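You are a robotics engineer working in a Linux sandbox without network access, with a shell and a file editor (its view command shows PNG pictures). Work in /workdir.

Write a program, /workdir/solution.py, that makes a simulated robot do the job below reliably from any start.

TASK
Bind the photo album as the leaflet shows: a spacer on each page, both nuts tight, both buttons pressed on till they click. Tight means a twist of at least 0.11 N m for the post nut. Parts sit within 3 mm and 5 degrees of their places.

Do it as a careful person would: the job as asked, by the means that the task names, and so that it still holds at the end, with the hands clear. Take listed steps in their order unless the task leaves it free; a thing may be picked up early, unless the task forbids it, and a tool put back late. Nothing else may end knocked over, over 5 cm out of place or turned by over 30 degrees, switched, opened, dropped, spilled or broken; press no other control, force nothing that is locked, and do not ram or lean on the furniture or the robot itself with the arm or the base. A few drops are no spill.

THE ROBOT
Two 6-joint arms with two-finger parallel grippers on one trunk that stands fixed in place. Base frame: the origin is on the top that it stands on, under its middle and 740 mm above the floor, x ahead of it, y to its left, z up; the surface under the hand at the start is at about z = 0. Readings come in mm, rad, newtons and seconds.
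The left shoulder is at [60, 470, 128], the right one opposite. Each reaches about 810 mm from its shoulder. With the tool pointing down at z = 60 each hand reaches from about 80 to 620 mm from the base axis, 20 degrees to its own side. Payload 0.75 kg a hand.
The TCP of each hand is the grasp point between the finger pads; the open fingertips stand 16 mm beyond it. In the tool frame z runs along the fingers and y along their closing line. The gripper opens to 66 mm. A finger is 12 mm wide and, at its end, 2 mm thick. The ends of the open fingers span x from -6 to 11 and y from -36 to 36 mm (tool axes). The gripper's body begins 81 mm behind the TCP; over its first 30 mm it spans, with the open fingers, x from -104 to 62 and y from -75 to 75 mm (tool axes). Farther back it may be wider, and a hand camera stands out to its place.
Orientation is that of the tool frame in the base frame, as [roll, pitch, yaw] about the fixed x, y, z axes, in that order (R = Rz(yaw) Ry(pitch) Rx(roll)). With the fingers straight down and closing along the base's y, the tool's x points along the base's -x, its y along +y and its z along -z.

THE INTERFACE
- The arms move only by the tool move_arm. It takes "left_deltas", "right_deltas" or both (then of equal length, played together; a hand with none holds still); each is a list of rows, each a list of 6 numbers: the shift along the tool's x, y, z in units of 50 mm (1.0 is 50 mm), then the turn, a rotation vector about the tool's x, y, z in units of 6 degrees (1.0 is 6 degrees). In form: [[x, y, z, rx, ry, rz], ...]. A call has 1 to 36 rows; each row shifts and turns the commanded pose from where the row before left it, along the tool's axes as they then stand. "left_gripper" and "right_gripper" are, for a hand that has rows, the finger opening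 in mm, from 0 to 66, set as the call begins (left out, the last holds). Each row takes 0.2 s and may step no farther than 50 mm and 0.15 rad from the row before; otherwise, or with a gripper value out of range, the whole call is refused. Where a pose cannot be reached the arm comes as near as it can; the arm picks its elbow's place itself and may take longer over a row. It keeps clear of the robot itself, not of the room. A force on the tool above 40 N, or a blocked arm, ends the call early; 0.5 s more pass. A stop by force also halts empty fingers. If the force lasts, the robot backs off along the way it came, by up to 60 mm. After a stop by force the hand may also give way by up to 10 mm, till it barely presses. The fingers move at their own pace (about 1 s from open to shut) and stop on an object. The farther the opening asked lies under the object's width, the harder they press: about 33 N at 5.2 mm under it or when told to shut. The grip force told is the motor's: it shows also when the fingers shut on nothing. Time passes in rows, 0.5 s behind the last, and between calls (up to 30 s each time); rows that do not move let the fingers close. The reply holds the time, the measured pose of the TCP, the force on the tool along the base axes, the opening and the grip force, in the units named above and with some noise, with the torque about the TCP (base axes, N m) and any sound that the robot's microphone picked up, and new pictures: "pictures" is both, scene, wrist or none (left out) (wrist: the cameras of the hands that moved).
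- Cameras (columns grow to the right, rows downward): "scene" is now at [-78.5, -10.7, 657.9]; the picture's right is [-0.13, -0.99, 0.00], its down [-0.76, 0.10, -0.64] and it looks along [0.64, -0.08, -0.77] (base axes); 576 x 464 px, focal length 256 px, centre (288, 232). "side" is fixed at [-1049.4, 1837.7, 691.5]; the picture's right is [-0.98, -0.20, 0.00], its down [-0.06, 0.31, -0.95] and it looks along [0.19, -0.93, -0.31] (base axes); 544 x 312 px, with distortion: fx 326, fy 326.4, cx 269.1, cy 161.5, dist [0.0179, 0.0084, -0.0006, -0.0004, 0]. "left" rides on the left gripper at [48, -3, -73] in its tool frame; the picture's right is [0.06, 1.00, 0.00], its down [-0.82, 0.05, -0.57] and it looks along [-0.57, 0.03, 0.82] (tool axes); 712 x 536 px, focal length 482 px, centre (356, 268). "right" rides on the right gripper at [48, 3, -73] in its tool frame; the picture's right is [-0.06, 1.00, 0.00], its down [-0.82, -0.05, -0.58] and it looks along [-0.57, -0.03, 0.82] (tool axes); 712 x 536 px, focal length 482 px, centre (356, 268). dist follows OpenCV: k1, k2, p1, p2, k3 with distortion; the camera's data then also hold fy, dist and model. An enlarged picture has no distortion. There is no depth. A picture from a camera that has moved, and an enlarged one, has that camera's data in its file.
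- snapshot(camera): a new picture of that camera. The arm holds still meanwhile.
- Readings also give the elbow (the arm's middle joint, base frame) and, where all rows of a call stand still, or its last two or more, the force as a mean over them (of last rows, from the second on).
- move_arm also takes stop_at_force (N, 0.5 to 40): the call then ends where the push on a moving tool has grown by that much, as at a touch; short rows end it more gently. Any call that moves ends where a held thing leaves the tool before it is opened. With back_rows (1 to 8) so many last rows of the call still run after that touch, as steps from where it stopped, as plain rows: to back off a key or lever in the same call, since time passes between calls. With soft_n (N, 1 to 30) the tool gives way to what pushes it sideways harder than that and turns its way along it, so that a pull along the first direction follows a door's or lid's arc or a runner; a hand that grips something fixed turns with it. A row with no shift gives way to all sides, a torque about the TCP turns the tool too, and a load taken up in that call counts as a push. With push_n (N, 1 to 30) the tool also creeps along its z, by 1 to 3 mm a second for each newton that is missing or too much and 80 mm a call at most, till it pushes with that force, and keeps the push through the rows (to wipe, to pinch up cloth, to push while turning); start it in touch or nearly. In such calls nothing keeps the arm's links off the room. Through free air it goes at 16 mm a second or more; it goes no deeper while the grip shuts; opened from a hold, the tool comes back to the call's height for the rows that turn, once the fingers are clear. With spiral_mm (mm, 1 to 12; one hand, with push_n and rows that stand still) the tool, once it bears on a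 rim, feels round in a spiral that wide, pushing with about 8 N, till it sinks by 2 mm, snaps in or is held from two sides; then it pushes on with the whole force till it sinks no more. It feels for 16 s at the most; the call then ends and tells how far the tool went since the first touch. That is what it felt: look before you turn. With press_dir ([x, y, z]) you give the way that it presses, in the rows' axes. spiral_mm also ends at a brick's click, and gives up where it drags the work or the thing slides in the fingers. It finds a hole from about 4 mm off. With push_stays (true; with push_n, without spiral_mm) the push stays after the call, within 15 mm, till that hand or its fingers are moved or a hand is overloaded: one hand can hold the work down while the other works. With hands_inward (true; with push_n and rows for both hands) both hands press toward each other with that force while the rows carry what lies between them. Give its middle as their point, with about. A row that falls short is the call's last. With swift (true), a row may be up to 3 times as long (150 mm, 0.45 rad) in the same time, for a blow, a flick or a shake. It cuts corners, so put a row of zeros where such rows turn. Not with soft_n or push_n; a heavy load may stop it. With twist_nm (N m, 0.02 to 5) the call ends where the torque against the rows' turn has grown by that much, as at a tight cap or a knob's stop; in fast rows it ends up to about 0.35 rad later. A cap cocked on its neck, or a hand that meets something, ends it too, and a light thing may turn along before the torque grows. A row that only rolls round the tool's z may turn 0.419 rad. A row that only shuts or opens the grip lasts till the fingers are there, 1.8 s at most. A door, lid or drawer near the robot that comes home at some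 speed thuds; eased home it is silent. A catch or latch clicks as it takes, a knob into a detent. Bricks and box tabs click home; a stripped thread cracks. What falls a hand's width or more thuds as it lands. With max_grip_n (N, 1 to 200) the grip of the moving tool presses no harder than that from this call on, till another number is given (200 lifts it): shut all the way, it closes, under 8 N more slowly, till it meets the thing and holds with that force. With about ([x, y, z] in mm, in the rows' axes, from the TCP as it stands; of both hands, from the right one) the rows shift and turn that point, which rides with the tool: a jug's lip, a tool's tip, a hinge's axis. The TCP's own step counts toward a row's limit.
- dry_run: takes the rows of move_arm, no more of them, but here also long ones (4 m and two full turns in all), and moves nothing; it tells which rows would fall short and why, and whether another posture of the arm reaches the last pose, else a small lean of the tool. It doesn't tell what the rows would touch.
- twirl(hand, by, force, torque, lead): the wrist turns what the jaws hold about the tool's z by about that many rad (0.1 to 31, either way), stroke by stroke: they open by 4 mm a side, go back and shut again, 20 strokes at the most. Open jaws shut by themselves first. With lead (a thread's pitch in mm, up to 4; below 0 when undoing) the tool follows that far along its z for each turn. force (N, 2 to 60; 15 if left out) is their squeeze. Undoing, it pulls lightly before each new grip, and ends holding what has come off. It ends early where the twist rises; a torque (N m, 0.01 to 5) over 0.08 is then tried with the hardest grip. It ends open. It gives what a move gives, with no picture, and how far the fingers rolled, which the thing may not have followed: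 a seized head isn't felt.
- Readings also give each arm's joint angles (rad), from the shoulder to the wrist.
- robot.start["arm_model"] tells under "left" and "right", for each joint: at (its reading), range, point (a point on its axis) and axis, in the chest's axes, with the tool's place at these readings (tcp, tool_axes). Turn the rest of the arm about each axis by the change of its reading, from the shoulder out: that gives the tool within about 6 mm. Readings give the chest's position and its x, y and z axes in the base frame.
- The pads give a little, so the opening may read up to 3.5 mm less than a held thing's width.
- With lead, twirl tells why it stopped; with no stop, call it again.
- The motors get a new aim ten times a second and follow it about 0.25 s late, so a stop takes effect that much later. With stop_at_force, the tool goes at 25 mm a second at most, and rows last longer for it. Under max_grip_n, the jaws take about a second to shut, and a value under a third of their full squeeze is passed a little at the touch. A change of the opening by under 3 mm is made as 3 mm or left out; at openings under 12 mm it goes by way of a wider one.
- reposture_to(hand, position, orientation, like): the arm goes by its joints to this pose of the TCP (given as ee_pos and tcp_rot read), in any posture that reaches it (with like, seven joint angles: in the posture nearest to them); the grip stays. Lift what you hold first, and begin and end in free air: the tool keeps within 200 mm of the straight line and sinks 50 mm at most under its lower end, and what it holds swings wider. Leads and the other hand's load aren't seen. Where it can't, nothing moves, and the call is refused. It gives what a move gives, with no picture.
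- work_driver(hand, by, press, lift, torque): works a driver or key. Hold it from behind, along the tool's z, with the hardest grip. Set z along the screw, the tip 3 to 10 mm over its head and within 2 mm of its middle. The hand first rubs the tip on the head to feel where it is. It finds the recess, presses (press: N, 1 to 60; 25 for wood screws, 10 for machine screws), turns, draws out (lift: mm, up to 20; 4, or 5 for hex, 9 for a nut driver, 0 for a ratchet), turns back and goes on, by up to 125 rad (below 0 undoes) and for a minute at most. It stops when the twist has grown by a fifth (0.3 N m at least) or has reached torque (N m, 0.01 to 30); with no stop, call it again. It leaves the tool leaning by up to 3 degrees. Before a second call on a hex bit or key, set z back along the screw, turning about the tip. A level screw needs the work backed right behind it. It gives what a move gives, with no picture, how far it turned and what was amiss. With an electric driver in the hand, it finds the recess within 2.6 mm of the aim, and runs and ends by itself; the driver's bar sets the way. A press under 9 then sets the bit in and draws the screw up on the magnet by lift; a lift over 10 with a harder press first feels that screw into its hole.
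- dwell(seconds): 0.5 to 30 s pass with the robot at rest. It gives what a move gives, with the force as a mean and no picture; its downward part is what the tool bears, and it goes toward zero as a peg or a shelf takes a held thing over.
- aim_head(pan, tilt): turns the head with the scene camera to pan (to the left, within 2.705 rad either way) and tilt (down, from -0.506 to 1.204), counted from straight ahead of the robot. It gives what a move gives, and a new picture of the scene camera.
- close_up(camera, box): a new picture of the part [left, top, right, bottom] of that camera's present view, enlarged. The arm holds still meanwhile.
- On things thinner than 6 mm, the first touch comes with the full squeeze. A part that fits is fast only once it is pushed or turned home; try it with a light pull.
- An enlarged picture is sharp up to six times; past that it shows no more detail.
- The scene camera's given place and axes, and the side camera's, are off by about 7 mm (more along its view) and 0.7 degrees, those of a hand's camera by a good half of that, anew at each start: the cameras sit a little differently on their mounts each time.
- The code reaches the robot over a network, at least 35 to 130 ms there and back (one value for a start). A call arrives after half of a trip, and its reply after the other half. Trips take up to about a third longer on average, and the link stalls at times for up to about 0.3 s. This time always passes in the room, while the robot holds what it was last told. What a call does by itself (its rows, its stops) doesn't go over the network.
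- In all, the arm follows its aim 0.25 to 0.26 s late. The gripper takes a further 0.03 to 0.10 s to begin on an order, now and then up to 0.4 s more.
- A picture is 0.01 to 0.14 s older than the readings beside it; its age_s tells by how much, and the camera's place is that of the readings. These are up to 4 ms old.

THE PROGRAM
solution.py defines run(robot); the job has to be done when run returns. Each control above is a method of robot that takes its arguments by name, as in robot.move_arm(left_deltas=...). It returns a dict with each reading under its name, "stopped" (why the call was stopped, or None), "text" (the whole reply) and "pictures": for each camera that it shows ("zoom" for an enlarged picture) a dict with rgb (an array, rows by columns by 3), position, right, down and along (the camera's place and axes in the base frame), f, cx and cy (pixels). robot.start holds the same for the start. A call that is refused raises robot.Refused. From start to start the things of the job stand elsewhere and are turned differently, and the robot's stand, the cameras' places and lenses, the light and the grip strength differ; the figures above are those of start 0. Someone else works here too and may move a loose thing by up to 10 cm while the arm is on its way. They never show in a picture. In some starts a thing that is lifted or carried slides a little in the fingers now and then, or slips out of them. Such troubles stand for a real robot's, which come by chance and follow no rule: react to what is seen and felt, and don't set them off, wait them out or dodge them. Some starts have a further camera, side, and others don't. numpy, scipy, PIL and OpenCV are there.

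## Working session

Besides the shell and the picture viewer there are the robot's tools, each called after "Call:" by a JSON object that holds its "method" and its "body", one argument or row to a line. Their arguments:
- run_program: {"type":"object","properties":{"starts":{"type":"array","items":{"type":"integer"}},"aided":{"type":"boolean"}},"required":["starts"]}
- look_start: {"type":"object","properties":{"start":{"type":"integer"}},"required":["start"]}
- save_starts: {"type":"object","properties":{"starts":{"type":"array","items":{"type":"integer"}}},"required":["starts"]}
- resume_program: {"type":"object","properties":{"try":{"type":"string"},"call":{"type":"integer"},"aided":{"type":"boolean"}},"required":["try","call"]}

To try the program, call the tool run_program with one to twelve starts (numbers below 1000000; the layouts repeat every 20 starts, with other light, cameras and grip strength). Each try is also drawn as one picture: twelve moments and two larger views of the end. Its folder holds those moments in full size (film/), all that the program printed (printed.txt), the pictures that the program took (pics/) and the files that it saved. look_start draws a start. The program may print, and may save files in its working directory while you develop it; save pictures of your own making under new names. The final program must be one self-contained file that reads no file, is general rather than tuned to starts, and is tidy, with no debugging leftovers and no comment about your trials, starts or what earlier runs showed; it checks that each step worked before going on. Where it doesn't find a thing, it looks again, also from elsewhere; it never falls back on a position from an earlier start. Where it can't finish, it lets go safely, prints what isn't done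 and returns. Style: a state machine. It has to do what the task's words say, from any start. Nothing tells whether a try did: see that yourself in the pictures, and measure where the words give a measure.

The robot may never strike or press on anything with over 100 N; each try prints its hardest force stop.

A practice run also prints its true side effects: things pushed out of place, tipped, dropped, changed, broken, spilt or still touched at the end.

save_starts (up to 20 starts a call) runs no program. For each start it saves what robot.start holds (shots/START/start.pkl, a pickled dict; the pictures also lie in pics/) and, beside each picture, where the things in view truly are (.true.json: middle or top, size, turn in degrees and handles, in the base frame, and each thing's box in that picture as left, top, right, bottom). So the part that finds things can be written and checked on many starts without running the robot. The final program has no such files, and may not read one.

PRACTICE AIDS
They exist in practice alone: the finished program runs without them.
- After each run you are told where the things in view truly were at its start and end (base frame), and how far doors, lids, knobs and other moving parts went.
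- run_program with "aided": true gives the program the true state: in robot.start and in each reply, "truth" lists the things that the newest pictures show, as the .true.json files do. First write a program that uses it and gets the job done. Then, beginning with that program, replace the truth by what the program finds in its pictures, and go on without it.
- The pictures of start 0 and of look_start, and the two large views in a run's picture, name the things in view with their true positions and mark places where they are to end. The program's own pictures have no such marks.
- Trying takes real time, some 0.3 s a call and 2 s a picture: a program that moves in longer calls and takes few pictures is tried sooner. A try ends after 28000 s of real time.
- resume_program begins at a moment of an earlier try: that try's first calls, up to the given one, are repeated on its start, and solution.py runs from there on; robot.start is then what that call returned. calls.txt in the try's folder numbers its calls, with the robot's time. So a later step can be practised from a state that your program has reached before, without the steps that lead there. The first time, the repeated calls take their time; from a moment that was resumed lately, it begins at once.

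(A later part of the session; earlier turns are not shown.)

```bash
cd /workdir && cat src/10_geom* src/50_arm*
```

```text
"""Binds the photo album: pages and spacers, the front cover, two nuts and two buttons.

Lengths are in mm and angles in rad. A pose is a 4 x 4 matrix in the base frame.
"""
import itertools
from dataclasses import dataclass
from enum import Enum, auto

import cv2
import numpy as np
from numpy.linalg import inv, norm
from scipy.ndimage import gaussian_filter1d
from scipy.optimize import least_squares
from scipy.spatial.transform import Rotation

DEG = np.pi / 180
UP = np.array([0.0, 0.0, 1.0])


class Setback(Exception):
    """A step has not worked."""


class OutOfReach(Setback):
    def __init__(self, hand):
        super().__init__('a place is out of the reach of the %s hand' % hand)


# ---------------------------------------------------------------- poses

def pose_of(position=(0, 0, 0), rotation=np.eye(3)):
    pose = np.eye(4)
    pose[:3, :3], pose[:3, 3] = rotation, position
    return pose


def rotation_of(vector):
    return cv2.Rodrigues(np.asarray(vector, float))[0]


def rotvec_of(rotation):
    return Rotation.from_matrix(rotation[:3, :3]).as_rotvec()


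def shift(x=0, y=0, z=0):
    return pose_of((x, y, z))


def turn(x=0, y=0, z=0):
    return pose_of(rotation=rotation_of((x, y, z)))


def step_pose(step):
    """The pose of six numbers: a shift and a rotation vector."""
    return pose_of(step[:3], rotation_of(step[3:]))


def step_between(a, b):
    """The six numbers that lead from pose a to pose b, in the axes of a."""
    relative = inv(a) @ b
    return np.r_[relative[:3, 3], rotvec_of(relative)]


def apply(pose, points):
    return np.asarray(points, float) @ pose[:3, :3].T + pose[:3, 3]


def nearest_rotation(matrix):
    u, _, vt = np.linalg.svd(matrix)
    return u @ vt


def level(position, yaw=0.0):
    """The pose of a thing that lies flat."""
    return pose_of(position) @ turn(z=yaw)


def pointing_down(position, yaw):
    """The pose of a tool with its fingers straight down and its x along the given bearing."""
    return level(position, yaw) @ np.diag([1.0, -1.0, -1.0, 1.0])


def yaw_of(pose):
    return np.arctan2(pose[1, 0], pose[0, 0])


def tilt_of(pose):
    return np.arccos(np.clip(pose[2, 2], -1, 1))


def wrapped(angle):
    return (angle + np.pi) % (2 * np.pi) - np.pi


def levelled(pose):
    return level(pose[:3, 3], yaw_of(pose))


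def apart(a, b):
    """How far two poses lie from each other, seen from above."""
    return norm(a[:2, 3] - b[:2, 3])


def spread(across, height, tilt, yaw):
    """Standard deviations of the six numbers of a step."""
    return np.array([across, across, height, tilt * DEG, tilt * DEG, yaw * DEG], float)


# ---------------------------------------------------------------- one arm

PLAY = np.array([4.5, 12.0, 7.0, 2.5, 1.5, 3.5]) * 1e-3     # half of each joint's dead band from friction
PAD = np.array([2.5, 0.0, 16.0])    # between the fingertips, in the tool frame
OPEN = 66.0
WRIST = 200.0       # from the wrist's middle to the TCP
SAFE_Z = 110.0      # at this height the hand clears all that lies on the table
TOUCH = 6.0         # N upward on the tool that is more than friction
STILL = np.zeros(6)
ROW_UNITS = np.repeat([50, 6 * DEG], 3)
FINGER = np.array([(-3, -0.5, 17.5), (10, -0.5, 17.5), (10, 3, 17.5), (-6, 0, -2), (13, 0, -2), (-24, 4.5, -50),
                   (27, 4, -50), (27, 45, -40), (-24, 70, -55)])    # a finger's hull, from its pad


def steps_along(poses):
    return np.array([step_between(a, b) for a, b in zip(poses, poses[1:])])


class Arm:
    """Moves one hand to true poses, against the lag and friction of its joints."""

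    def __init__(self, robot, hand):
        self.robot, self.hand = robot, hand
        self.side = 1 if hand == 'left' else -1
        self.chain = Chain(robot.start, hand)
        self.foot = self.chain.points[0]
        self.clicks = 0
        self.take(robot.start)
        self.command = self.read_pose
        self.calibration = Calibration(self.chain, inv(self.read_pose) @ camera_pose(robot.start['pictures'][hand]))
        self.bias, self.cast, self.parked = np.zeros(6), np.zeros(3), False

    def take(self, reply):
        """Takes the readings of a reply."""
        self.reply = reply
        rotation = Rotation.from_euler('xyz', reply[self.hand + '_tcp_rot']).as_matrix()
        self.read_pose = pose_of(reply[self.hand + '_ee_pos'], rotation)
        coarse = np.array(reply[self.hand + '_joint angles'])[JOINTS]
        fine = self.chain.inverse(self.read_pose, coarse)
        self.angles = coarse if fine is None else fine
        self.width, self.squeeze = reply[self.hand + '_gripper_width'], reply[self.hand + '_gripper_force']
        self.touches = reply[self.hand + '_wrist_force'][2] > TOUCH
        self.clicks += any(sound in str(reply.get('heard')) for sound in ('snap', 'click'))

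    @property
    def pose(self):
        return self.calibration.tool(self.angles)

    @property
    def twist(self):
        """How far the tool can roll forward before its wrist stands in the middle."""
        return self.side * self.angles[5]

    def holds(self, width):
        return self.squeeze > 3 and abs(self.width - width + 1) < 3.5

    def bearing(self, pose):
        return np.arctan2(pose[1, 3] - self.foot[1], pose[0, 3] - self.foot[0])

    def distance(self, pose):
        return norm(pose[:2, 3] - self.foot[:2])

    def twist_at(self, pose):
        return wrapped(yaw_of(pose) - self.bearing(pose) - np.pi)

    def upright(self, position, twist=0.0):
        """The pose with the fingers straight down at this position; untwisted, the camera looks outward."""
        return pointing_down(position, self.bearing(pose_of(position)) + np.pi + twist)

    def around(self, bearing, distance, z, lean=0.0):
        """A pose told from the arm's foot; the bearing counts toward the arm's own side."""
        way = self.side * bearing
        return self.upright(np.r_[self.foot[:2] + distance * np.array([np.cos(way), np.sin(way)]), z]) @ turn(y=lean)

    def angles_for(self, goal):
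        """The readings at which the tool is truly at the goal; None if it is out of easy reach."""
        seed = np.array([-self.side * self.bearing(goal), 0.4, 1.3, 0, 1.44, self.side * self.twist_at(goal)])
        angles = self.chain.inverse(goal, seed, self.calibration.forward)
        margin = np.array([0.1, 0.05, 0.22, 0.1, 0.08, 0.12])
        low, high = self.chain.limits[:, 0] + margin, self.chain.limits[:, 1] - margin
        return angles if angles is not None and np.all((low < angles) & (angles < high)) else None

    def reaches(self, goal):
        return self.angles_for(goal) is not None

    def raised(self, pose, z=SAFE_Z):
        """The pose brought up to the height z, or as far toward it as the arm reaches."""
        poses = (shift(z=rise) @ pose for rise in np.arange(z - pose[2, 3], 0, -8))
        return next((pose for pose in poses if self.reaches(pose)), pose)

    def waypoints(self, start, end, count):
        """Poses from start to end that swing round the arm's foot, with the wrist inside its range."""
        def polar(pose):
            twist = rotvec_of(inv(self.upright(pose[:3, 3])) @ pose)
            return np.r_[self.side * self.bearing(pose), self.distance(pose), pose[2, 3], twist]

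        a, b = polar(start), polar(end)
        shares = np.arange(count + 1) / count
        shares = 0.5 * shares + 0.25 * (1 - np.cos(np.pi * shares))
        return [self.around(*point[:3]) @ turn(*point[3:]) for point in a + shares[:, None] * (b - a)]

    def clears(self, *goals):
        """Whether the hand can go through these poses without meeting the robot's own body."""
        poses = [self.command]
        for goal in goals:
            angles = self.angles_for(goal)
            if angles is None:
                return False
            poses += self.waypoints(poses[-1], self.chain.forward(angles)[0], 6)[1:]
        reply = self.robot.dry_run(**{self.hand + '_deltas': (steps_along(poses) / ROW_UNITS).tolist()})
        return 'fall short' not in reply['text']

    def play(self, steps, grip=None, **options):
        """Plays steps of the commanded pose; tells why the robot stopped early, or None."""
        self.parked = False
        if grip is not None:
            options[self.hand + '_gripper'] = float(np.clip(grip, 0, OPEN))
        for first in range(0, len(steps), 36):
            part = np.asarray(steps[first:first + 36], float)
            self.take(self.robot.move_arm(**{self.hand + '_deltas': (part / ROW_UNITS).tolist()}, **options))
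            if self.reply['stopped'] or 'out of reach' in self.reply['text']:
                self.anchor()
                return self.reply['stopped'] or 'out of reach'
            for step in part:
                self.command = self.command @ step_pose(step)
        return None

    def anchor(self):
        """Reckons the commanded pose anew, after the robot has changed it by itself."""
        measured = 'commanded pose is now the measured' in self.reply['text']
        self.command = self.read_pose if measured else self.chain.forward(self.angles + self.bias)[0]

    def glide(self, goal, pace=40.0, rest=0, **options):
        """Goes straight to the goal through free air, and learns from where the joints come to rest."""
        before, angles = self.angles, self.angles_for(goal)
        if angles is None:
            raise OutOfReach(self.hand)
        way = np.sign(angles - before) * (abs(angles - before) > 6e-4)
        aim = angles + self.bias + 0.85 * way * PLAY
        for count in itertools.count(1):
            steps = steps_along(self.waypoints(self.command, self.chain.forward(aim)[0], count))
            if norm(steps[:, :3], axis=1).max() <= pace and norm(steps[:, 3:], axis=1).max() <= 0.145:
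                break
        stopped = self.play(list(steps) + [STILL] * rest, **options)
        if stopped:
            raise OutOfReach(self.hand) if stopped == 'out of reach' else Setback(stopped)
        lag = aim - self.angles
        moved = way * (self.angles - before) > 1.5e-3
        self.bias += 0.6 * moved * (lag - way * PLAY - self.bias)
        self.bias += 0.8 * (np.clip(self.bias, lag - PLAY, lag + PLAY) - self.bias)

    def move(self, goal, grip=None, **options):
        """Goes to the goal; by way of the safe height, unless it is close by."""
        if apart(self.pose, goal) > 25 or abs(self.twist_at(goal) - self.twist) > 0.4:
            if self.pose[2, 3] < SAFE_Z - 25:
                self.glide(self.raised(self.pose), pace=25)
            if goal[2, 3] < SAFE_Z - 25:
                self.glide(self.raised(goal), grip=grip)
                options.setdefault('pace', 20)
        self.glide(goal, grip=grip, **options)

    def park(self):
        if not self.parked:
            self.move(pointing_down((250, self.side * 330, 190), np.pi))
            self.parked = True

    def sink(self, goal, point, depth, gain=0.5):
        """One step of a steady descent, which also steers the point of the tool over its place at the goal.

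        No big joint has to reverse for this: what is amiss across the arm is taken out by the wrist.
        """
        outward = turn(z=self.bearing(self.pose))
        along, across, _ = -self.offset(goal, point) @ outward[:3, :3]
        wrist = pose_of(apply(self.command, (0, 0, -WRIST)))
        swing = turn(*outward[:3, 0] * across / WRIST) @ turn(z=gain * wrapped(yaw_of(goal) - yaw_of(self.pose)))
        end = pose_of(apply(outward, (gain * along, 0, -depth))) @ wrist @ swing @ inv(wrist) @ self.command
        count = max(1, round(depth / 3.5))
        stopped = self.play([step_between(self.command, end) / count] * count)
        if stopped:
            raise Setback(stopped)

    def descend(self, goal, point, slack):
        """Comes down on the goal from above, until the point is within slack of its height or the tool touches."""
        for count in range(16):
            height = self.offset(goal, point)[2]
            if height < slack or (count and self.touches):
                break
            self.sink(goal, point, np.clip(height / 2.5, 3.0, 7.0), 0.5 if count else 0.9)

    def withdraw(self, height, grip=None):
        """Lifts the tool out of a touch, until it has risen by the height."""
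        start = self.pose[2, 3]
        up = np.r_[self.command[2, :3], 0, 0, 0]
        steps = [STILL] * (grip is not None) + [up * (height / 2 + 5)] * 2
        for _ in range(6):
            self.play(steps, grip)
            if self.pose[2, 3] > start + height:
                break
            steps, grip = [up * 8], None
        self.anchor()

    def roll(self, angle, pace=0.41, **options):
        """Turns the tool about its z; tells why the robot stopped early, or None."""
        count = int(abs(angle) / pace) + 1
        return self.play([(0, 0, 0, 0, 0, angle / count)] * count, **options)

    def grip(self, opening):
        self.play([STILL] * 4, opening)

    def offset(self, goal, points):
        """How points of the tool frame lie from their places at the goal."""
        return apply(self.pose, points) - apply(goal, points)

    def look(self, goal=None, **options):
        """A view from the goal, or from as near to it as the arm comes."""
        try:
            if goal is None:
                self.play([STILL] * 2, pictures='wrist', **options)
            else:
                self.move(goal, rest=2, pictures='wrist', **options)
        except OutOfReach:
            self.play([STILL] * 2, pictures='wrist')
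        if self.hand not in (self.reply.get('pictures') or {}):
            self.take(self.robot.snapshot(camera=self.hand))
        view = View(self.reply['pictures'][self.hand], self.calibration.camera(self.angles), self.cast)
        for side in (1, -1):
            view.hide(apply(self.pose, (FINGER + (0, self.width / 2, 0)) * (1, side, 1)))
        return view
```

```bash
cd /workdir && cat src/70_binder*
```

```text
# ---------------------------------------------------------------- the job

class State(Enum):
    CALIBRATE = auto()      # find the album and learn the arms' errors from it
    SURVEY = auto()         # look over the table
    LOCATE = auto()         # find the part whose turn it is
    PICK = auto()
    SET_DOWN = auto()       # lay it down again, for the other hand or for a better grip
    THREAD = auto()         # bring it onto its posts or its stud
    LOWER = auto()          # slide a sheet down the posts and let go
    RUN_DOWN = auto()       # turn a nut until it bears
    TIGHTEN = auto()
    PRESS = auto()          # press a held button on
    PUSH = auto()           # push down with the fingertips what stands too high
    CHECK = auto()          # look whether the part is where it belongs
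    RECOVER = auto()
    FINISH = auto()
    DONE = auto()


MOST_SETBACKS = 8           # for one part
STROKE = 2.75               # the wrist turns a nut from this twist to its opposite
TORQUES = (0.17, 0.17, 0.13)    # N m at which a nut counts as tight; the last is for a grip that slips at the others
# Ways in which a sheet may have slid in the fingers, and a nut or a button.
SHEET_SLIDES = [shift(x, 0, z) @ turn(y=pitch * DEG) for pitch, z in ((0, 0), (4, 0), (-4, 0), (0, -4), (9, 0), (-9, 0))
                for x in (0, 7, -7)]
ROUND_SLIDES = [shift(x, 0, z) for z in (0, -4, 4) for x in (0, 4, -4)]


class Binder(Scout):
    """The state machine: each state is a method of its name that gives the next state."""

    def __init__(self, robot):
        super().__init__(robot)
        self.todo = leaflet()
        self.held = None        # the part's pose in the tool frame, while it is carried
        self.view = None        # the last view of the part before it is taken
        self.setbacks = self.slips = 0

    @property
    def part(self):
        return self.todo[0]

    @property
    def seat(self):
        return self.album @ self.part.seat

    def run(self):
        state = State.CALIBRATE
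        while state is not State.DONE:
            D('==', state.name, self.part.name if self.todo else '', 'clock', self.arm.reply['clock'])  #D
            try:
                state = getattr(self, state.name.lower())()
            except (Setback, self.robot.Refused) as setback:
                print('%s, %s: %s' % (self.part.name, state.name.lower(), setback))
                D('SETBACK', setback)  #D
                self.setbacks += 1
                state = State.RECOVER if self.setbacks <= MOST_SETBACKS + 2 else State.FINISH

    def calibrate(self):
        self.find_album()
        self.face_posts([self.calibrate_arm(arm) for arm in self.arms[::-1]])
        return State.SURVEY

    def survey(self):
        self.sweep()
        return State.LOCATE

    def locate(self):
        self.view = self.find(self.part) if self.setbacks <= MOST_SETBACKS else None
        return State.FINISH if self.view is None else State.PICK

    # ------------------------------------------------------------ taking and carrying

    def round_grasp(self):
        """The best tool pose for a nut or a button: the fingers come down on bare ground and clear the robot."""
        arm, part = self.arm, self.part
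        shape, place, tilt = part.shape, part.place, tilt_of(part.place)
        hub = apply(place, (0, 0, -5 if shape is NUT else -2))
        outward = arm.bearing(place) + np.pi
        if tilt > 8 * DEG:
            way = np.arctan2(place[1, 2], place[0, 2])
            options = [(way + flip, sign * lean) for flip, sign in ((0, -1), (np.pi, 1))
                       for lean in (min(tilt, 20 * DEG), 0, -15 * DEG)]
        else:
            options = [(outward + twist, 0) for twist in np.arange(-2.7, 2.8, 0.3)]
            options += [(outward + twist, lean * DEG) for lean in (15, 22, 30) for twist in (0, 0.4, -0.4)]
        grasps = [pointing_down(hub, yaw) @ turn(y=lean) @ shift(*(3.5 * UP - PAD)) for yaw, lean in options]
        patch = [(x, side * (shape.width / 2 + y), 0) for x in range(-9, 10, 3) for y in range(4, 13, 2) for side in (1, -1)]
        ground = np.array([apply(level(hub * (1, 1, 0) + UP * max(place[2, 3] - shape.height, 0), yaw), patch) for yaw, _ in options])
        costs = clutter(self.view, ground) * (tilt <= 8 * DEG)
        for index, grasp in enumerate(grasps):
            costs[index] += 0.02 * abs(arm.twist_at(grasp)) + 1.5 * np.arccos(np.clip(-grasp[:3, 2] @ place[:3, 2], -1, 1))
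            costs[index] += 0.3 * sum(abs(np.sin(yaw_of(grasp) - yaw)) < 0.5 for yaw in part.grasps)
        for index in np.argsort(costs):
            if arm.reaches(grasps[index]) and arm.clears(arm.raised(grasps[index]), grasps[index]):
                D('grasp', costs, index, np.degrees(options[index]))  #D
                part.grasps += (yaw_of(grasps[index]),)
                return grasps[index]
        raise OutOfReach(arm.hand)

    def pick(self):
        arm, part, shape = self.arm, self.part, self.part.shape
        if shape.round:
            grasp = self.round_grasp()
            arm.move(arm.raised(grasp), grip=shape.width + 14)
            arm.move(shift(z=24) @ grasp, pace=20)
        else:
            grasp = self.sheet_grasp(arm, shape, part.place)
        arm.descend(grasp, PAD, 1.2)
        D('down', arm.offset(grasp, PAD), arm.touches)  #D
        if arm.offset(grasp, PAD)[2] > (2.5 if shape.round else 3.2 + shape.height):
            raise Setback('the fingers do not come down beside it')
        arm.grip(shape.width - (4.5 if shape.round else 3.5))
        D('shut', arm.width, arm.squeeze, arm.offset(grasp, PAD))  #D
        if not arm.holds(shape.width):
            raise Setback('the fingers have not taken it')
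        self.held, slant = inv(arm.pose) @ part.place, 0.0
        if shape.round:
            slant = np.arctan2(-self.held[0, 2], -self.held[2, 2])
            self.held = shift(self.held[0, 3], 0, self.held[2, 3]) @ turn(y=slant) @ pointing_down((0, 0, 0), 0)
        arm.glide(shift(z=20) @ grasp, pace=8)
        arm.glide(arm.raised(grasp), pace=25)
        part.grasps = ()
        return State.SET_DOWN if shape.round and (abs(slant) > 6 * DEG or arm is not self.arm_for(part)) else State.THREAD

    def inspect_held(self, goal=None):
        """Sees how the part sits in the fingers, from the goal if one is given; gives the view."""
        arm, part, shape = self.arm, self.part, self.part.shape
        view = arm.look(goal, pace=12) if goal is not None else arm.look()
        if not arm.holds(shape.width):
            raise Setback('it has left the fingers')
        guess = arm.pose @ self.held
        if shape.round:
            fit = best_fit([view], shape, part.colour, [guess @ slide for slide in ROUND_SLIDES], spread(2, 2, 0.3, 1), 2.5)
            fit.pose = pose_of(fit.pose[:3, 3], guess[:3, :3])
        else:
            pivot = shift(*apply(inv(self.held), PAD))
            fit = best_fit([view], shape, part.colour, [guess @ pivot @ slide @ inv(pivot) for slide in SHEET_SLIDES],
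                           spread(3, 2, 3, 2), 3)
        D('held', fit.support, fit.count, fit.keys, fmt(step_between(guess, fit.pose)), arm.width, arm.squeeze)  #D
        if not (fit.sure(0.55, 15) if shape.round else fit.sure(0.55, 35) and fit.keys > 0.2):
            raise Setback('it is not seen in the fingers')
        self.held = inv(arm.pose) @ fit.pose
        view.hide(apply(fit.pose, shape.points))
        return view

    def set_down(self):
        """A sheet goes back to where it lay, a nut or a button onto the table between the hands."""
        arm, part, shape = self.arm, self.part, self.part.shape
        foot = apply(self.held, (0, 0, -shape.height))
        if shape.round:
            spot = self.free_spot()
            lean = np.clip(np.arctan2(self.held[0, 2], -self.held[2, 2]), -30 * DEG, 30 * DEG)
            goals = [arm.upright(spot, twist) @ turn(y=lean) @ shift(*-foot) for twist in (0, 1.5, -1.5, 2.6)]
            goal = next((goal for goal in goals if arm.reaches(goal) and arm.reaches(shift(z=50) @ goal)), goals[0])
            part.place = level(spot + UP * shape.height)
        else:
            goal = part.place @ inv(self.held)
        arm.move(arm.raised(goal))
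        arm.move(shift(z=24) @ goal, pace=20)
        arm.descend(goal, foot, 0.5)
        D('set', arm.offset(goal, foot), arm.touches)  #D
        self.let_go(30)
        return State.LOCATE

    def let_go(self, rise):
        self.held = None
        self.arm.withdraw(rise, self.part.shape.width + 13)

    # ------------------------------------------------------------ mounting

    def sight_cover(self):
        """Takes the album's place anew from its front cover, before a nut or a button goes on."""
        cover = self.mounted[2 * len(PAGE_COLOURS)]
        goal = self.along(self.arm, self.album, (75, self.part.seat[1, 3] / 2, 105))
        self.arm.move(goal)
        fit = fit_shape([self.inspect_held()], COVER, cover.colour, self.album @ cover.seat, spread(2, 0.5, 0.3, 1), 3)
        D('cover', fit.support, fit.count, fit.keys, fmt(step_between(self.album @ cover.seat, fit.pose)))  #D
        if fit.sure(0.65, 35):
            self.follow_album(cover, fit.pose, 1.0)

    def thread(self):
        arm, part, shape = self.arm, self.part, self.part.shape
        if shape.round:
            self.sight_cover()
        tips = STUD_Z if shape is BUTTON else POST_Z
        on_tips = shift(z=tips + shape.height - self.seat[2, 3]) @ self.seat
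        if shape.round:
            ways = [on_tips @ turn(z=way + np.pi / 2 * (shape is BUTTON)) for way in (0, np.pi)]
            on_tips = min(ways, key=lambda pose: abs(arm.twist_at(pose)))
        arm.move(shift(z=36) @ on_tips @ inv(self.held))
        arm.clicks = 0
        for _ in range(8):
            before = apply(self.held, shape.holes)
            self.inspect_held(shift(z=17) @ on_tips @ inv(self.held))
            goal, holes = on_tips @ inv(self.held), apply(self.held, shape.holes)
            if abs(holes - before).max() > 3:
                continue
            arm.descend(shift(z=2) @ goal, holes.mean(0), 1.5)
            D('  above', arm.offset(goal, holes).ravel())  #D
            for _ in range(5):
                arm.sink(goal, holes.mean(0), 3.0)
                D('  push', arm.offset(goal, holes).ravel(), arm.reply[arm.hand + '_wrist_force'])  #D
                if arm.touches or arm.offset(goal, holes)[:, 2].max() < -3:
                    break
            self.inspect_held()
            offsets = apply(arm.pose @ self.held, shape.holes) - apply(on_tips, shape.holes)
            D('  holes', offsets.ravel())  #D
            if (offsets[:, 2].max() < -2 or shape is BUTTON and arm.clicks) and abs(offsets[:, :2]).max() < 3:
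                return {NUT: State.RUN_DOWN, BUTTON: State.PRESS}.get(shape, State.LOWER)
            D('STALL')  #D
            arm.withdraw(6)
        raise Setback('it does not go on')

    def lower(self):
        arm, shape = self.arm, self.part.shape
        goal, middle = self.seat @ inv(self.held), apply(self.held, shape.holes.mean(0))
        clearance = 5.5 if shape is SPACER else 2.5     # the fingertips stay above the pile and its photos
        goal = shift(z=max(0, self.seat[2, 3] - shape.height + clearance - apply(goal, PAD)[2])) @ goal
        arm.descend(goal, middle, 2.0)
        D('lowered', arm.offset(goal, middle), arm.touches)  #D
        self.part.place = self.seat
        self.let_go(25)
        return State.CHECK

    def grip_nut(self):
        """Lets go of the nut, rolls the wrist back and grips it hard again."""
        arm = self.arm
        self.part.place = self.seat
        self.let_go(5)
        arm.roll(arm.twist - STROKE - 0.05)
        for _ in range(4):
            goal = pointing_down(np.r_[self.seat[:2, 3], COVER_Z + 5.5], yaw_of(arm.pose)) @ shift(*-PAD)
            if arm.offset(goal, PAD)[2] < 5.5 or norm(arm.offset(goal, PAD)[:2]) > 3:
                arm.glide(shift(z=11) @ goal)
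            arm.descend(goal, PAD, 1.5)
            offset = arm.offset(goal, PAD)
            D('  regrip', offset, arm.touches)  #D
            if norm(offset[:2]) < 2 and -3.5 < offset[2] < 2:
                arm.grip(0)
                if not arm.holds(NUT.width - 1):
                    raise Setback('the fingers have not taken it')
                return
            arm.withdraw(5)
        raise Setback('the fingers do not come down beside it')

    def turn_nut(self, angle, pace, torque):
        """Turns the nut with a light push; tells whether it has resisted with that torque."""
        stopped = self.arm.roll(angle, pace, twist_nm=torque, push_n=3, about=[PAD[0], 0, 0])
        D('  turned', self.arm.twist, torque, self.arm.reply[self.arm.hand + '_wrist_torque'], self.arm.width, self.arm.squeeze, apply(self.arm.pose, PAD) - self.seat[:3, 3])  #D
        if stopped and 'torque' not in stopped:
            raise Setback(stopped)
        return bool(stopped)

    def run_down(self):
        for _ in range(12):
            self.grip_nut()
            if self.turn_nut(self.arm.twist + STROKE, 0.3, 0.11):
                return State.TIGHTEN
        raise Setback('it turns and turns')

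    def tighten(self):
        """From a fresh grip, a slow turn measures the twist like a torque wrench."""
        self.grip_nut()
        self.part.fast = self.turn_nut(0.7, 0.05, TORQUES[min(self.slips, len(TORQUES) - 1)])
        if self.part.fast:
            self.let_go(20)
            return State.CHECK
        self.slips += 1
        if self.slips > 2 * len(TORQUES):
            raise Setback('it does not get tight')
        return State.RUN_DOWN

    def press_until_click(self, grip):
        for force in (14, 26):
            if not self.arm.clicks:
                self.arm.play([STILL] * 10, grip, push_n=force)
                D('  pressed', force, apply(self.arm.pose, PAD) - self.seat[:3, 3], self.arm.reply[self.arm.hand + '_wrist_force'], self.arm.clicks)  #D
        self.part.fast = self.part.fast or self.arm.clicks > 0

    def press(self):
        self.held, self.part.place = None, self.seat
        self.press_until_click(0)
        self.let_go(20)
        return State.CHECK

    def push(self):
        arm, part, shape = self.arm, self.part, self.part.shape
        ends = apply(part.place, shape.holes)
        spot = ends.mean(0) + (ends[ends[:, 2].argmax()] - ends.mean(0)) / 2
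        goal = pointing_down(np.r_[spot[:2], self.seat[2, 3]], yaw_of(self.along(arm, self.album, (0, 0, 0)))) @ shift(*-PAD)
        part.pushes += 1
        arm.move(shift(z=part.place[2, 3] - self.seat[2, 3] + 22) @ goal, grip=0)
        arm.descend(goal, PAD, 1.5)
        if shape is BUTTON:
            self.press_until_click(None)
        arm.withdraw(25)
        return State.CHECK

    # ------------------------------------------------------------ checking

    def sight_seat(self):
        """The part as it is seen on its posts or its stud, or None."""
        part, shape = self.part, self.part.shape
        arm = self.use(self.arm_for(part)) if shape.round else self.arm
        if shape.round:
            guesses, sigma = [shift(z=z) @ self.seat for z in (0, 4)], spread(1, 3, 0.5, 1)
            positions = [(abs(part.seat[0, 3]) + 12, part.seat[1, 3], z) for z in (72, 95)]
        else:
            guesses = [shift(z=z) @ self.seat @ turn(y=pitch * DEG) for z in np.arange(0, POST_Z - self.seat[2, 3] + 5, 6)
                       for pitch in (0, 4, -4)]
            sigma, positions = spread(2, 3, 3, 1), [(x, part.seat[1, 3], z + part.seat[2, 3]) for x, z in ((63, 88), (80, 115))]
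        for position in positions:
            view = arm.look(self.along(arm, self.album, position), grip=OPEN)
            fit = best_fit([view], shape, part.colour, guesses, sigma, 3)
            D('seat', fit.support, fit.count, fit.keys, fit.colour, fmt(step_between(self.seat, fit.pose)))  #D
            if self.believes(part, fit) and apart(fit.pose, self.seat) < 3 + shape.round:
                return fit.pose
        return None

    def check(self):
        part, shape = self.part, self.part.shape
        if self.setbacks > MOST_SETBACKS:
            return State.FINISH
        pose = self.sight_seat()
        if pose is None and not part.fast:
            return State.LOCATE
        part.place = pose = self.seat if pose is None else pose
        high = (apply(pose, shape.holes) - apply(self.seat, shape.holes))[:, 2].max()
        if apply(pose, shape.holes)[:, 2].max() > POST_Z - 1.5:
            self.setbacks += 1
            return State.LOCATE
        if shape is NUT and (not part.fast or high > 2):
            self.setbacks += 1
            return State.RUN_DOWN
        if part.pushes < 2 and (not part.fast if shape is BUTTON else high > 4):
            return State.PUSH
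        if shape is BUTTON and not part.fast and high > 1:
            raise Setback('it has not clicked')
        if not shape.round:
            self.follow_album(part, pose, 0.5)
        self.mounted.append(self.todo.pop(0))
        self.setbacks = self.slips = 0
        return State.LOCATE if self.todo else State.FINISH

    def recover(self):
        arm, part = self.arm, self.part
        if not self.views:
            return State.CALIBRATE
        if self.held is not None:
            if arm.holds(part.shape.width):
                arm.withdraw(25)
                return State.SET_DOWN
            lost = arm.pose @ self.held
            part.place = level(np.r_[lost[:2, 3], BOARD_Z + part.shape.height], yaw_of(lost))
        self.held = None
        arm.withdraw(25, max(arm.width, part.shape.width) + 10)
        return State.CHECK

    def finish(self):
        """Lets go of what is still held and takes both hands away."""
        try:
            if self.held is not None and self.arm.holds(self.part.shape.width):
                self.arm.descend(shift(z=-self.arm.pose[2, 3]) @ self.arm.pose, PAD, 0.0)
                self.let_go(30)
            for arm in sorted(self.arms, key=lambda arm: arm is not self.arm):
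                self.use(arm).park()
        except (Setback, self.robot.Refused) as setback:
            print('The hands may not be clear: %s' % setback)
        print('Not done: %s.' % ', '.join(part.name for part in self.todo) if self.todo else 'The album is bound.')
        return State.DONE


def run(robot):
    Binder(robot).run()
```

```bash
cd /workdir && cat src/60_scout*
```

```text
# ---------------------------------------------------------------- the leaflet

@dataclass
class Part:
    name: str
    shape: Shape
    colour: str
    seat: np.ndarray            # where it belongs, in the back cover's frame
    place: np.ndarray = None    # where it was last seen or put
    fast: bool = False          # whether it has been turned tight or has clicked
    pushes: int = 0             # how often the fingertips have pushed it down
    grasps: tuple = ()          # the tool's yaws at which it has been tried


def leaflet():
    """The parts in the order in which the leaflet mounts them."""
    parts, top = [], 0.0
    for colour in PAGE_COLOURS:
        parts.append(Part('the %s page' % colour, PAGE, colour, shift(z=top + PAGE.height)))
        top += PAGE.height + SPACER.height
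        parts.append(Part('the spacer on the %s page' % colour, SPACER, 'kraft', shift(0, HOLE_Y, top)))
    top += COVER.height
    parts.append(Part('the front cover', COVER, 'teal', shift(z=top)))
    for name, end in (('left', -1), ('right', 1)):
        parts.append(Part('the %s nut' % name, NUT, 'brass', shift(end * HOLE_X, HOLE_Y, top + NUT.height)))
    for colour, end in (('red', -1), ('yellow', 1)):
        parts.append(Part('the %s button' % colour, BUTTON, colour, shift(end * STUD_X, STUD_Y, top + BUTTON.height)))
    return parts


# ---------------------------------------------------------------- finding things

TABLE = np.array([[20.0, -560.0], [510.0, 560.0]])      # corners of the part of the table that is searched
ALL_ROUND = np.arange(0, 360, 5) * DEG
# Views of the back cover: along it, across it and above it, then the tool's turns about x, y and z in degrees.
CALIBRATION_VIEWS = ((90, 0, 125, 0, 0, 0), (95, -10, 135, 0, 0, 40), (95, 0, 110, 0, -17, 0), (85, -25, 135, 0, 17, 0),
                     (90, 0, 115, 17, 0, 0), (90, 0, 115, -17, 0, 0), (60, -45, 150, 0, 0, 90), (90, 10, 135, 0, 0, -35),
                     (70, 10, 85, 0, 0, 0))
# Views of the table: distance from the arm's foot, height, lean and bearings, the last two in degrees.
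SWEEP = ((390, 250, 10, (-68, -45, -22, 0)), (260, 290, 15, (-15, -50, -85)), (200, 240, 30, (-100, -60, -20, 15)))
TILTS = [turn(*tilt * np.array([np.cos(way), np.sin(way)])) for tilt, count in ((0.45, 6), (0.9, 8), (1.45, 8))
         for way in np.arange(count) * 2 * np.pi / count]


class Scout:
    """Keeps the two arms out of each other's way, and finds the album and the loose parts."""

    def __init__(self, robot):
        self.robot = robot
        self.arms = [Arm(robot, hand) for hand in ('left', 'right')]
        self.album = None       # the pose of the back cover
        self.views = []         # the last sweep of the table
        self.vacated = []       # shapes and poses in that sweep that have been dealt with
        self.mounted = []

    def use(self, arm):
        """Gives the work to this arm; the other one goes out of its way."""
        if arm is not self.arm:
            self.arm.park()
            arm.take(self.arm.reply)
            self.arm = arm
        return arm

    def end_of(self, arm):
        """The end of the album that is nearer to the arm, as the sign of its x."""
        return 1 if apply(inv(self.album), arm.foot)[0] > 0 else -1

    def arm_for(self, part):
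        """The arm that mounts a nut or a button."""
        return min(self.arms, key=lambda arm: arm.distance(self.album @ part.seat))

    def along(self, arm, pose, position):
        """A tool pose at the position in a sheet's frame, from which the camera looks along the sheet."""
        end = self.end_of(arm)
        return pose @ pointing_down(np.multiply(position, (end, 1, 1)), 0 if end > 0 else np.pi)

    def sheet_grasp(self, arm, shape, pose):
        """The fingers take a sheet by its long edges and reach a little under it."""
        return self.along(arm, pose, (48, 0, PAD[2] - shape.height - 3.5))

    # ------------------------------------------------------------ the album

    def views_of_the_middle(self):
        """Views that may show the album, each with the spread of its camera's errors."""
        for arm in self.arms:
            self.use(arm).park()
        picture = self.robot.aim_head(pan=0.0, tilt=0.9)['pictures']['scene']
        yield View(picture, camera_pose(picture)), spread(5, 0.1, 0.05, 5)
        for arm in self.arms[::-1]:
            for bearing in (-56, -46, -66):
                yield self.use(arm).look(arm.around(bearing * DEG, 450, 170), grip=OPEN), spread(10, 10, 6, 6)

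    def find_album(self):
        for view, sigma in self.views_of_the_middle():
            guesses = propose([view], BACK, 'white', (180, -200), (500, 200), BACK_Z, ALL_ROUND[:36] - np.pi, 3)
            fit = best_fit([view], BACK, 'white', guesses, sigma, 8)
            D('album', fit.support, fit.count, fit.pose[:3, 3], yaw_of(fit.pose) / DEG)  #D
            if fit.sure(0.8, 55):
                self.album = level(np.r_[fit.pose[:2, 3], BACK_Z], yaw_of(fit.pose))
                return
        raise Setback('the back cover is not to be seen')

    def calibrate_arm(self, arm):
        """Learns the arm's errors from views of the back cover; gives the last view."""
        records, casts, album = [], [], self.album
        for *position, x, y, z in CALIBRATION_VIEWS:
            goal = self.along(arm, album, position) @ turn(z=-arm.side * z * DEG) @ turn(x * DEG, y * DEG)
            view = self.use(arm).look(goal, grip=OPEN)
            guesses = propose([view], BACK, 'white', album[:2, 3] - 60, album[:2, 3] + 60, BACK_Z,
                              yaw_of(album) + np.arange(-9, 10, 3) * DEG, 2)
            fit = best_fit([view], BACK, 'white', guesses, spread(10, 10, 6, 6), 4 if len(records) > 2 else 12)
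            D(arm.hand, 'back', fit.support, fit.count, fmt(step_between(album, fit.pose)))  #D
            if fit.sure(0.75, 55):
                covariance = inv(fit.information + 1e-6 * np.eye(6)) + np.diag(spread(0.06, 0.06, 0.04, 0.04) ** 2)
                records.append((arm.angles, inv(view.pose) @ fit.pose, np.linalg.cholesky(inv(covariance)).T))
                casts.append(view.tone_at(apply(fit.pose, BACK.face)) - tone(COLOURS['white']))
                arm.calibration.fit(records, album)
        if len(records) >= 5:
            records = [record for record, misfit in zip(records, arm.calibration.fit(records, album)) if misfit < 12]
        if len(records) < 5:
            raise Setback('the views of the back cover do not agree')
        misfit = arm.calibration.fit(records, album)  #D
        D('calib', misfit, np.degrees(arm.calibration.numbers[:6]), arm.calibration.numbers[16:19], np.median(casts, 0))  #D
        arm.calibration.fit(records, album)
        arm.cast = np.median(casts, 0) * (1, 1, 0)
        view.pose = arm.calibration.camera(arm.angles)
        return view

    def face_posts(self, views):
        """Turns the album's frame so that the posts stand at its positive y."""
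        def strangeness(album):
            posts = [apply(album, [(x, HOLE_Y, z) for z in range(14, 36, 2)]) for x in (-HOLE_X, HOLE_X)]
            tones = [view.tone_at(post) for view in views for post in posts]
            return np.mean([1.0 if seen is None else norm((seen - tone(COLOURS['brass']))[:2]) for seen in tones])

        D('posts', strangeness(self.album), strangeness(self.album @ turn(z=np.pi)))  #D
        self.album = min((self.album, self.album @ turn(z=np.pi)), key=strangeness)

    def follow_album(self, part, pose, share):
        """Moves the album's frame toward where a mounted sheet is seen."""
        step = step_between(self.album, levelled(pose) @ inv(part.seat))
        self.album = self.album @ step_pose(share * step * (1, 1, 0, 0, 0, 1))

    # ------------------------------------------------------------ the loose parts

    def sweep(self, offset=0.0):
        """Looks over the whole table with both hands."""
        self.views, self.vacated = [], [(BACK, self.album)]
        for arm in sorted(self.arms, key=lambda arm: arm is not self.arm):
            for distance, z, lean, bearings in SWEEP:
                for bearing in bearings:
                    goal = arm.around((bearing - offset) * DEG, distance, z, lean * DEG)
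                    self.views.append(self.use(arm).look(goal, grip=OPEN))

    def swept_places(self, part):
        shape = part.shape
        z = shape.height + (2 if shape.round else RACK_Z)
        return propose(self.views, shape, part.colour, *TABLE, z, [0] if shape.round else ALL_ROUND, 3, 0.25, self.vacated)

    def places_around(self, part, place):
        """Looks round a place from which the part has gone."""
        shape, arm = part.shape, self.use(min(self.arms, key=lambda arm: arm.distance(place)))
        distance, bearing = np.clip(arm.distance(place) - 30, 200, 390), arm.side * arm.bearing(place)
        views = [arm.look(arm.around(bearing + side / distance, distance, 230, 15 * DEG), grip=OPEN) for side in (-90, 0, 90)]
        low, high = np.clip([place[:2, 3] - 150, place[:2, 3] + 150], *TABLE)
        for z in (2, COVER_Z) if shape.round else (RACK_Z, 2, COVER_Z):
            ignored = [(done.shape, self.album @ done.seat) for done in self.mounted if done.shape.round or z < COVER_Z]
            yield from propose(views, shape, part.colour, low, high, z + shape.height, [0] if shape.round else ALL_ROUND,
                               2, 0.25, ignored)

    def places(self, part):
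        """Where the part may lie, the likeliest place first; looks farther afield as the places run out."""
        if part.place is not None:
            if apart(part.place, self.album) > 100:
                yield part.place
            yield from self.places_around(part, part.place)
        for offset in (None, 0, 12):
            if offset is not None:
                self.sweep(offset)
            for rank, place in enumerate(self.swept_places(part)):
                self.vacated.append((part.shape, place))
                yield place
                if rank == 0 and offset is None:
                    yield from self.places_around(part, place)

    def find(self, part):
        """Finds the part and leaves the arm that is to take it above it; gives the view from there."""
        for place in self.places(part):
            fit, view = (self.examine_round if part.shape.round else self.examine_sheet)(part, place)
            D('examine', part.name, place[:3, 3], '->', fit.support, fit.count, fit.keys, fit.colour, fit.pose[:3, 3], tilt_of(fit.pose) / DEG, yaw_of(fit.pose) / DEG)  #D
            mounted = any(done.shape is part.shape and norm((fit.pose - self.album @ done.seat)[:3, 3]) < 4.5 + 8 * done.shape.round
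                          for done in self.mounted)
            if self.believes(part, fit) and not mounted:
                part.place = fit.pose if tilt_of(fit.pose) > (8 if part.shape.round else 2) * DEG else levelled(fit.pose)
                return view
        return None

    @staticmethod
    def believes(part, fit):
        if part.shape.round:
            return fit.sure(0.7, 25)
        return fit.sure(0.65, 40) and fit.keys > 0.3 and fit.colour == part.colour

    def examine_sheet(self, part, place):
        shape = part.shape
        options = [(arm, pose, self.sheet_grasp(arm, shape, pose)) for arm in self.arms
                   for pose in [levelled(place)] + [levelled(place) @ turn(z=np.pi)] * (shape is SPACER)]
        options = [(arm.distance(grasp) + 60 * abs(arm.twist_at(grasp)), arm, pose, grasp) for arm, pose, grasp in options
                   if arm.reaches(grasp) and arm.reaches(shift(z=40) @ grasp)]
        if not options:
            return Sighting(place), None
        _, arm, place, grasp = min(options, key=lambda option: option[0])
        view = self.use(arm).look(arm.raised(grasp, max(grasp[2, 3] + 75, 100)) @ shift(8), grip=OPEN)
        guesses = (guess for z in (place[2, 3], BOARD_Z + shape.height, shape.height)
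                   for guess in propose([view], shape, part.colour, place[:2, 3] - 14, place[:2, 3] + 14, z,
                                        yaw_of(place) + np.arange(-8, 9, 2) * DEG))
        fit = best_fit([view], shape, part.colour, guesses, spread(3, 5, 3, 3), 4)
        if self.believes(part, fit):
            view = arm.look(shift(z=28) @ self.sheet_grasp(arm, shape, fit.pose), grip=shape.width + 12)
            fit = fit_shape([view], shape, part.colour, fit.pose, spread(2, 1, 0.5, 1), 2)
        return fit, view

    def examine_round(self, part, place):
        """Looks from both sides and from above, since one view does not tell how the thing leans."""
        shape, arm = part.shape, self.arm_for(part)
        if arm.distance(place) > 530:
            arm = min(self.arms, key=lambda arm: arm.distance(place))
        goals = [arm.upright(place[:3, 3]) @ turn(x=lean) @ shift(z=-height) for lean, height in ((0.6, 115), (-0.6, 115), (0, 90))]
        views = [self.use(arm).look(goal, grip=OPEN) for goal in goals if arm.reaches(goal)]
        if not views:
            return Sighting(place), None
        levels = (0, BOARD_Z, RACK_Z + 3) if place[2, 3] < 45 else (place[2, 3] - shape.height, BACK_Z)
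        flat = [guess for z in levels
                for guess in propose(views, shape, part.colour, place[:2, 3] - 20, place[:2, 3] + 20, z + shape.height, [0])]
        leaning = [guess @ shift(z=-4) @ tilt @ shift(z=4) for guess in flat[:2] for tilt in TILTS]
        return best_fit(views, shape, part.colour, flat + leaning, spread(5, 5, 15, 1), 5), views[-1]

    def free_spot(self):
        """A bare spot on the table that both hands reach, as the working hand sees it now."""
        spots = np.array([(x, y, 0) for x in np.arange(self.album[0, 3] - 130, 130, -20) for y in (0, -25, 25)])
        arm, middle = self.arm, pose_of(spots.mean(0))
        view = arm.look(arm.around(arm.side * arm.bearing(middle), arm.distance(middle) - 50, 230))
        disc = [radius * np.array([np.cos(way), np.sin(way), 0]) for radius in range(0, 46, 5) for way in ALL_ROUND[::3]]
        stretch = [max(each.distance(pose_of(spot)) for each in self.arms) for spot in spots]
        cost = clutter(view, spots[:, None] + disc) + 0.002 * np.maximum(np.array(stretch) - 505, 0)
        D('spot', cost, spots[cost.argmin()])  #D
        return spots[cost.argmin()]
```

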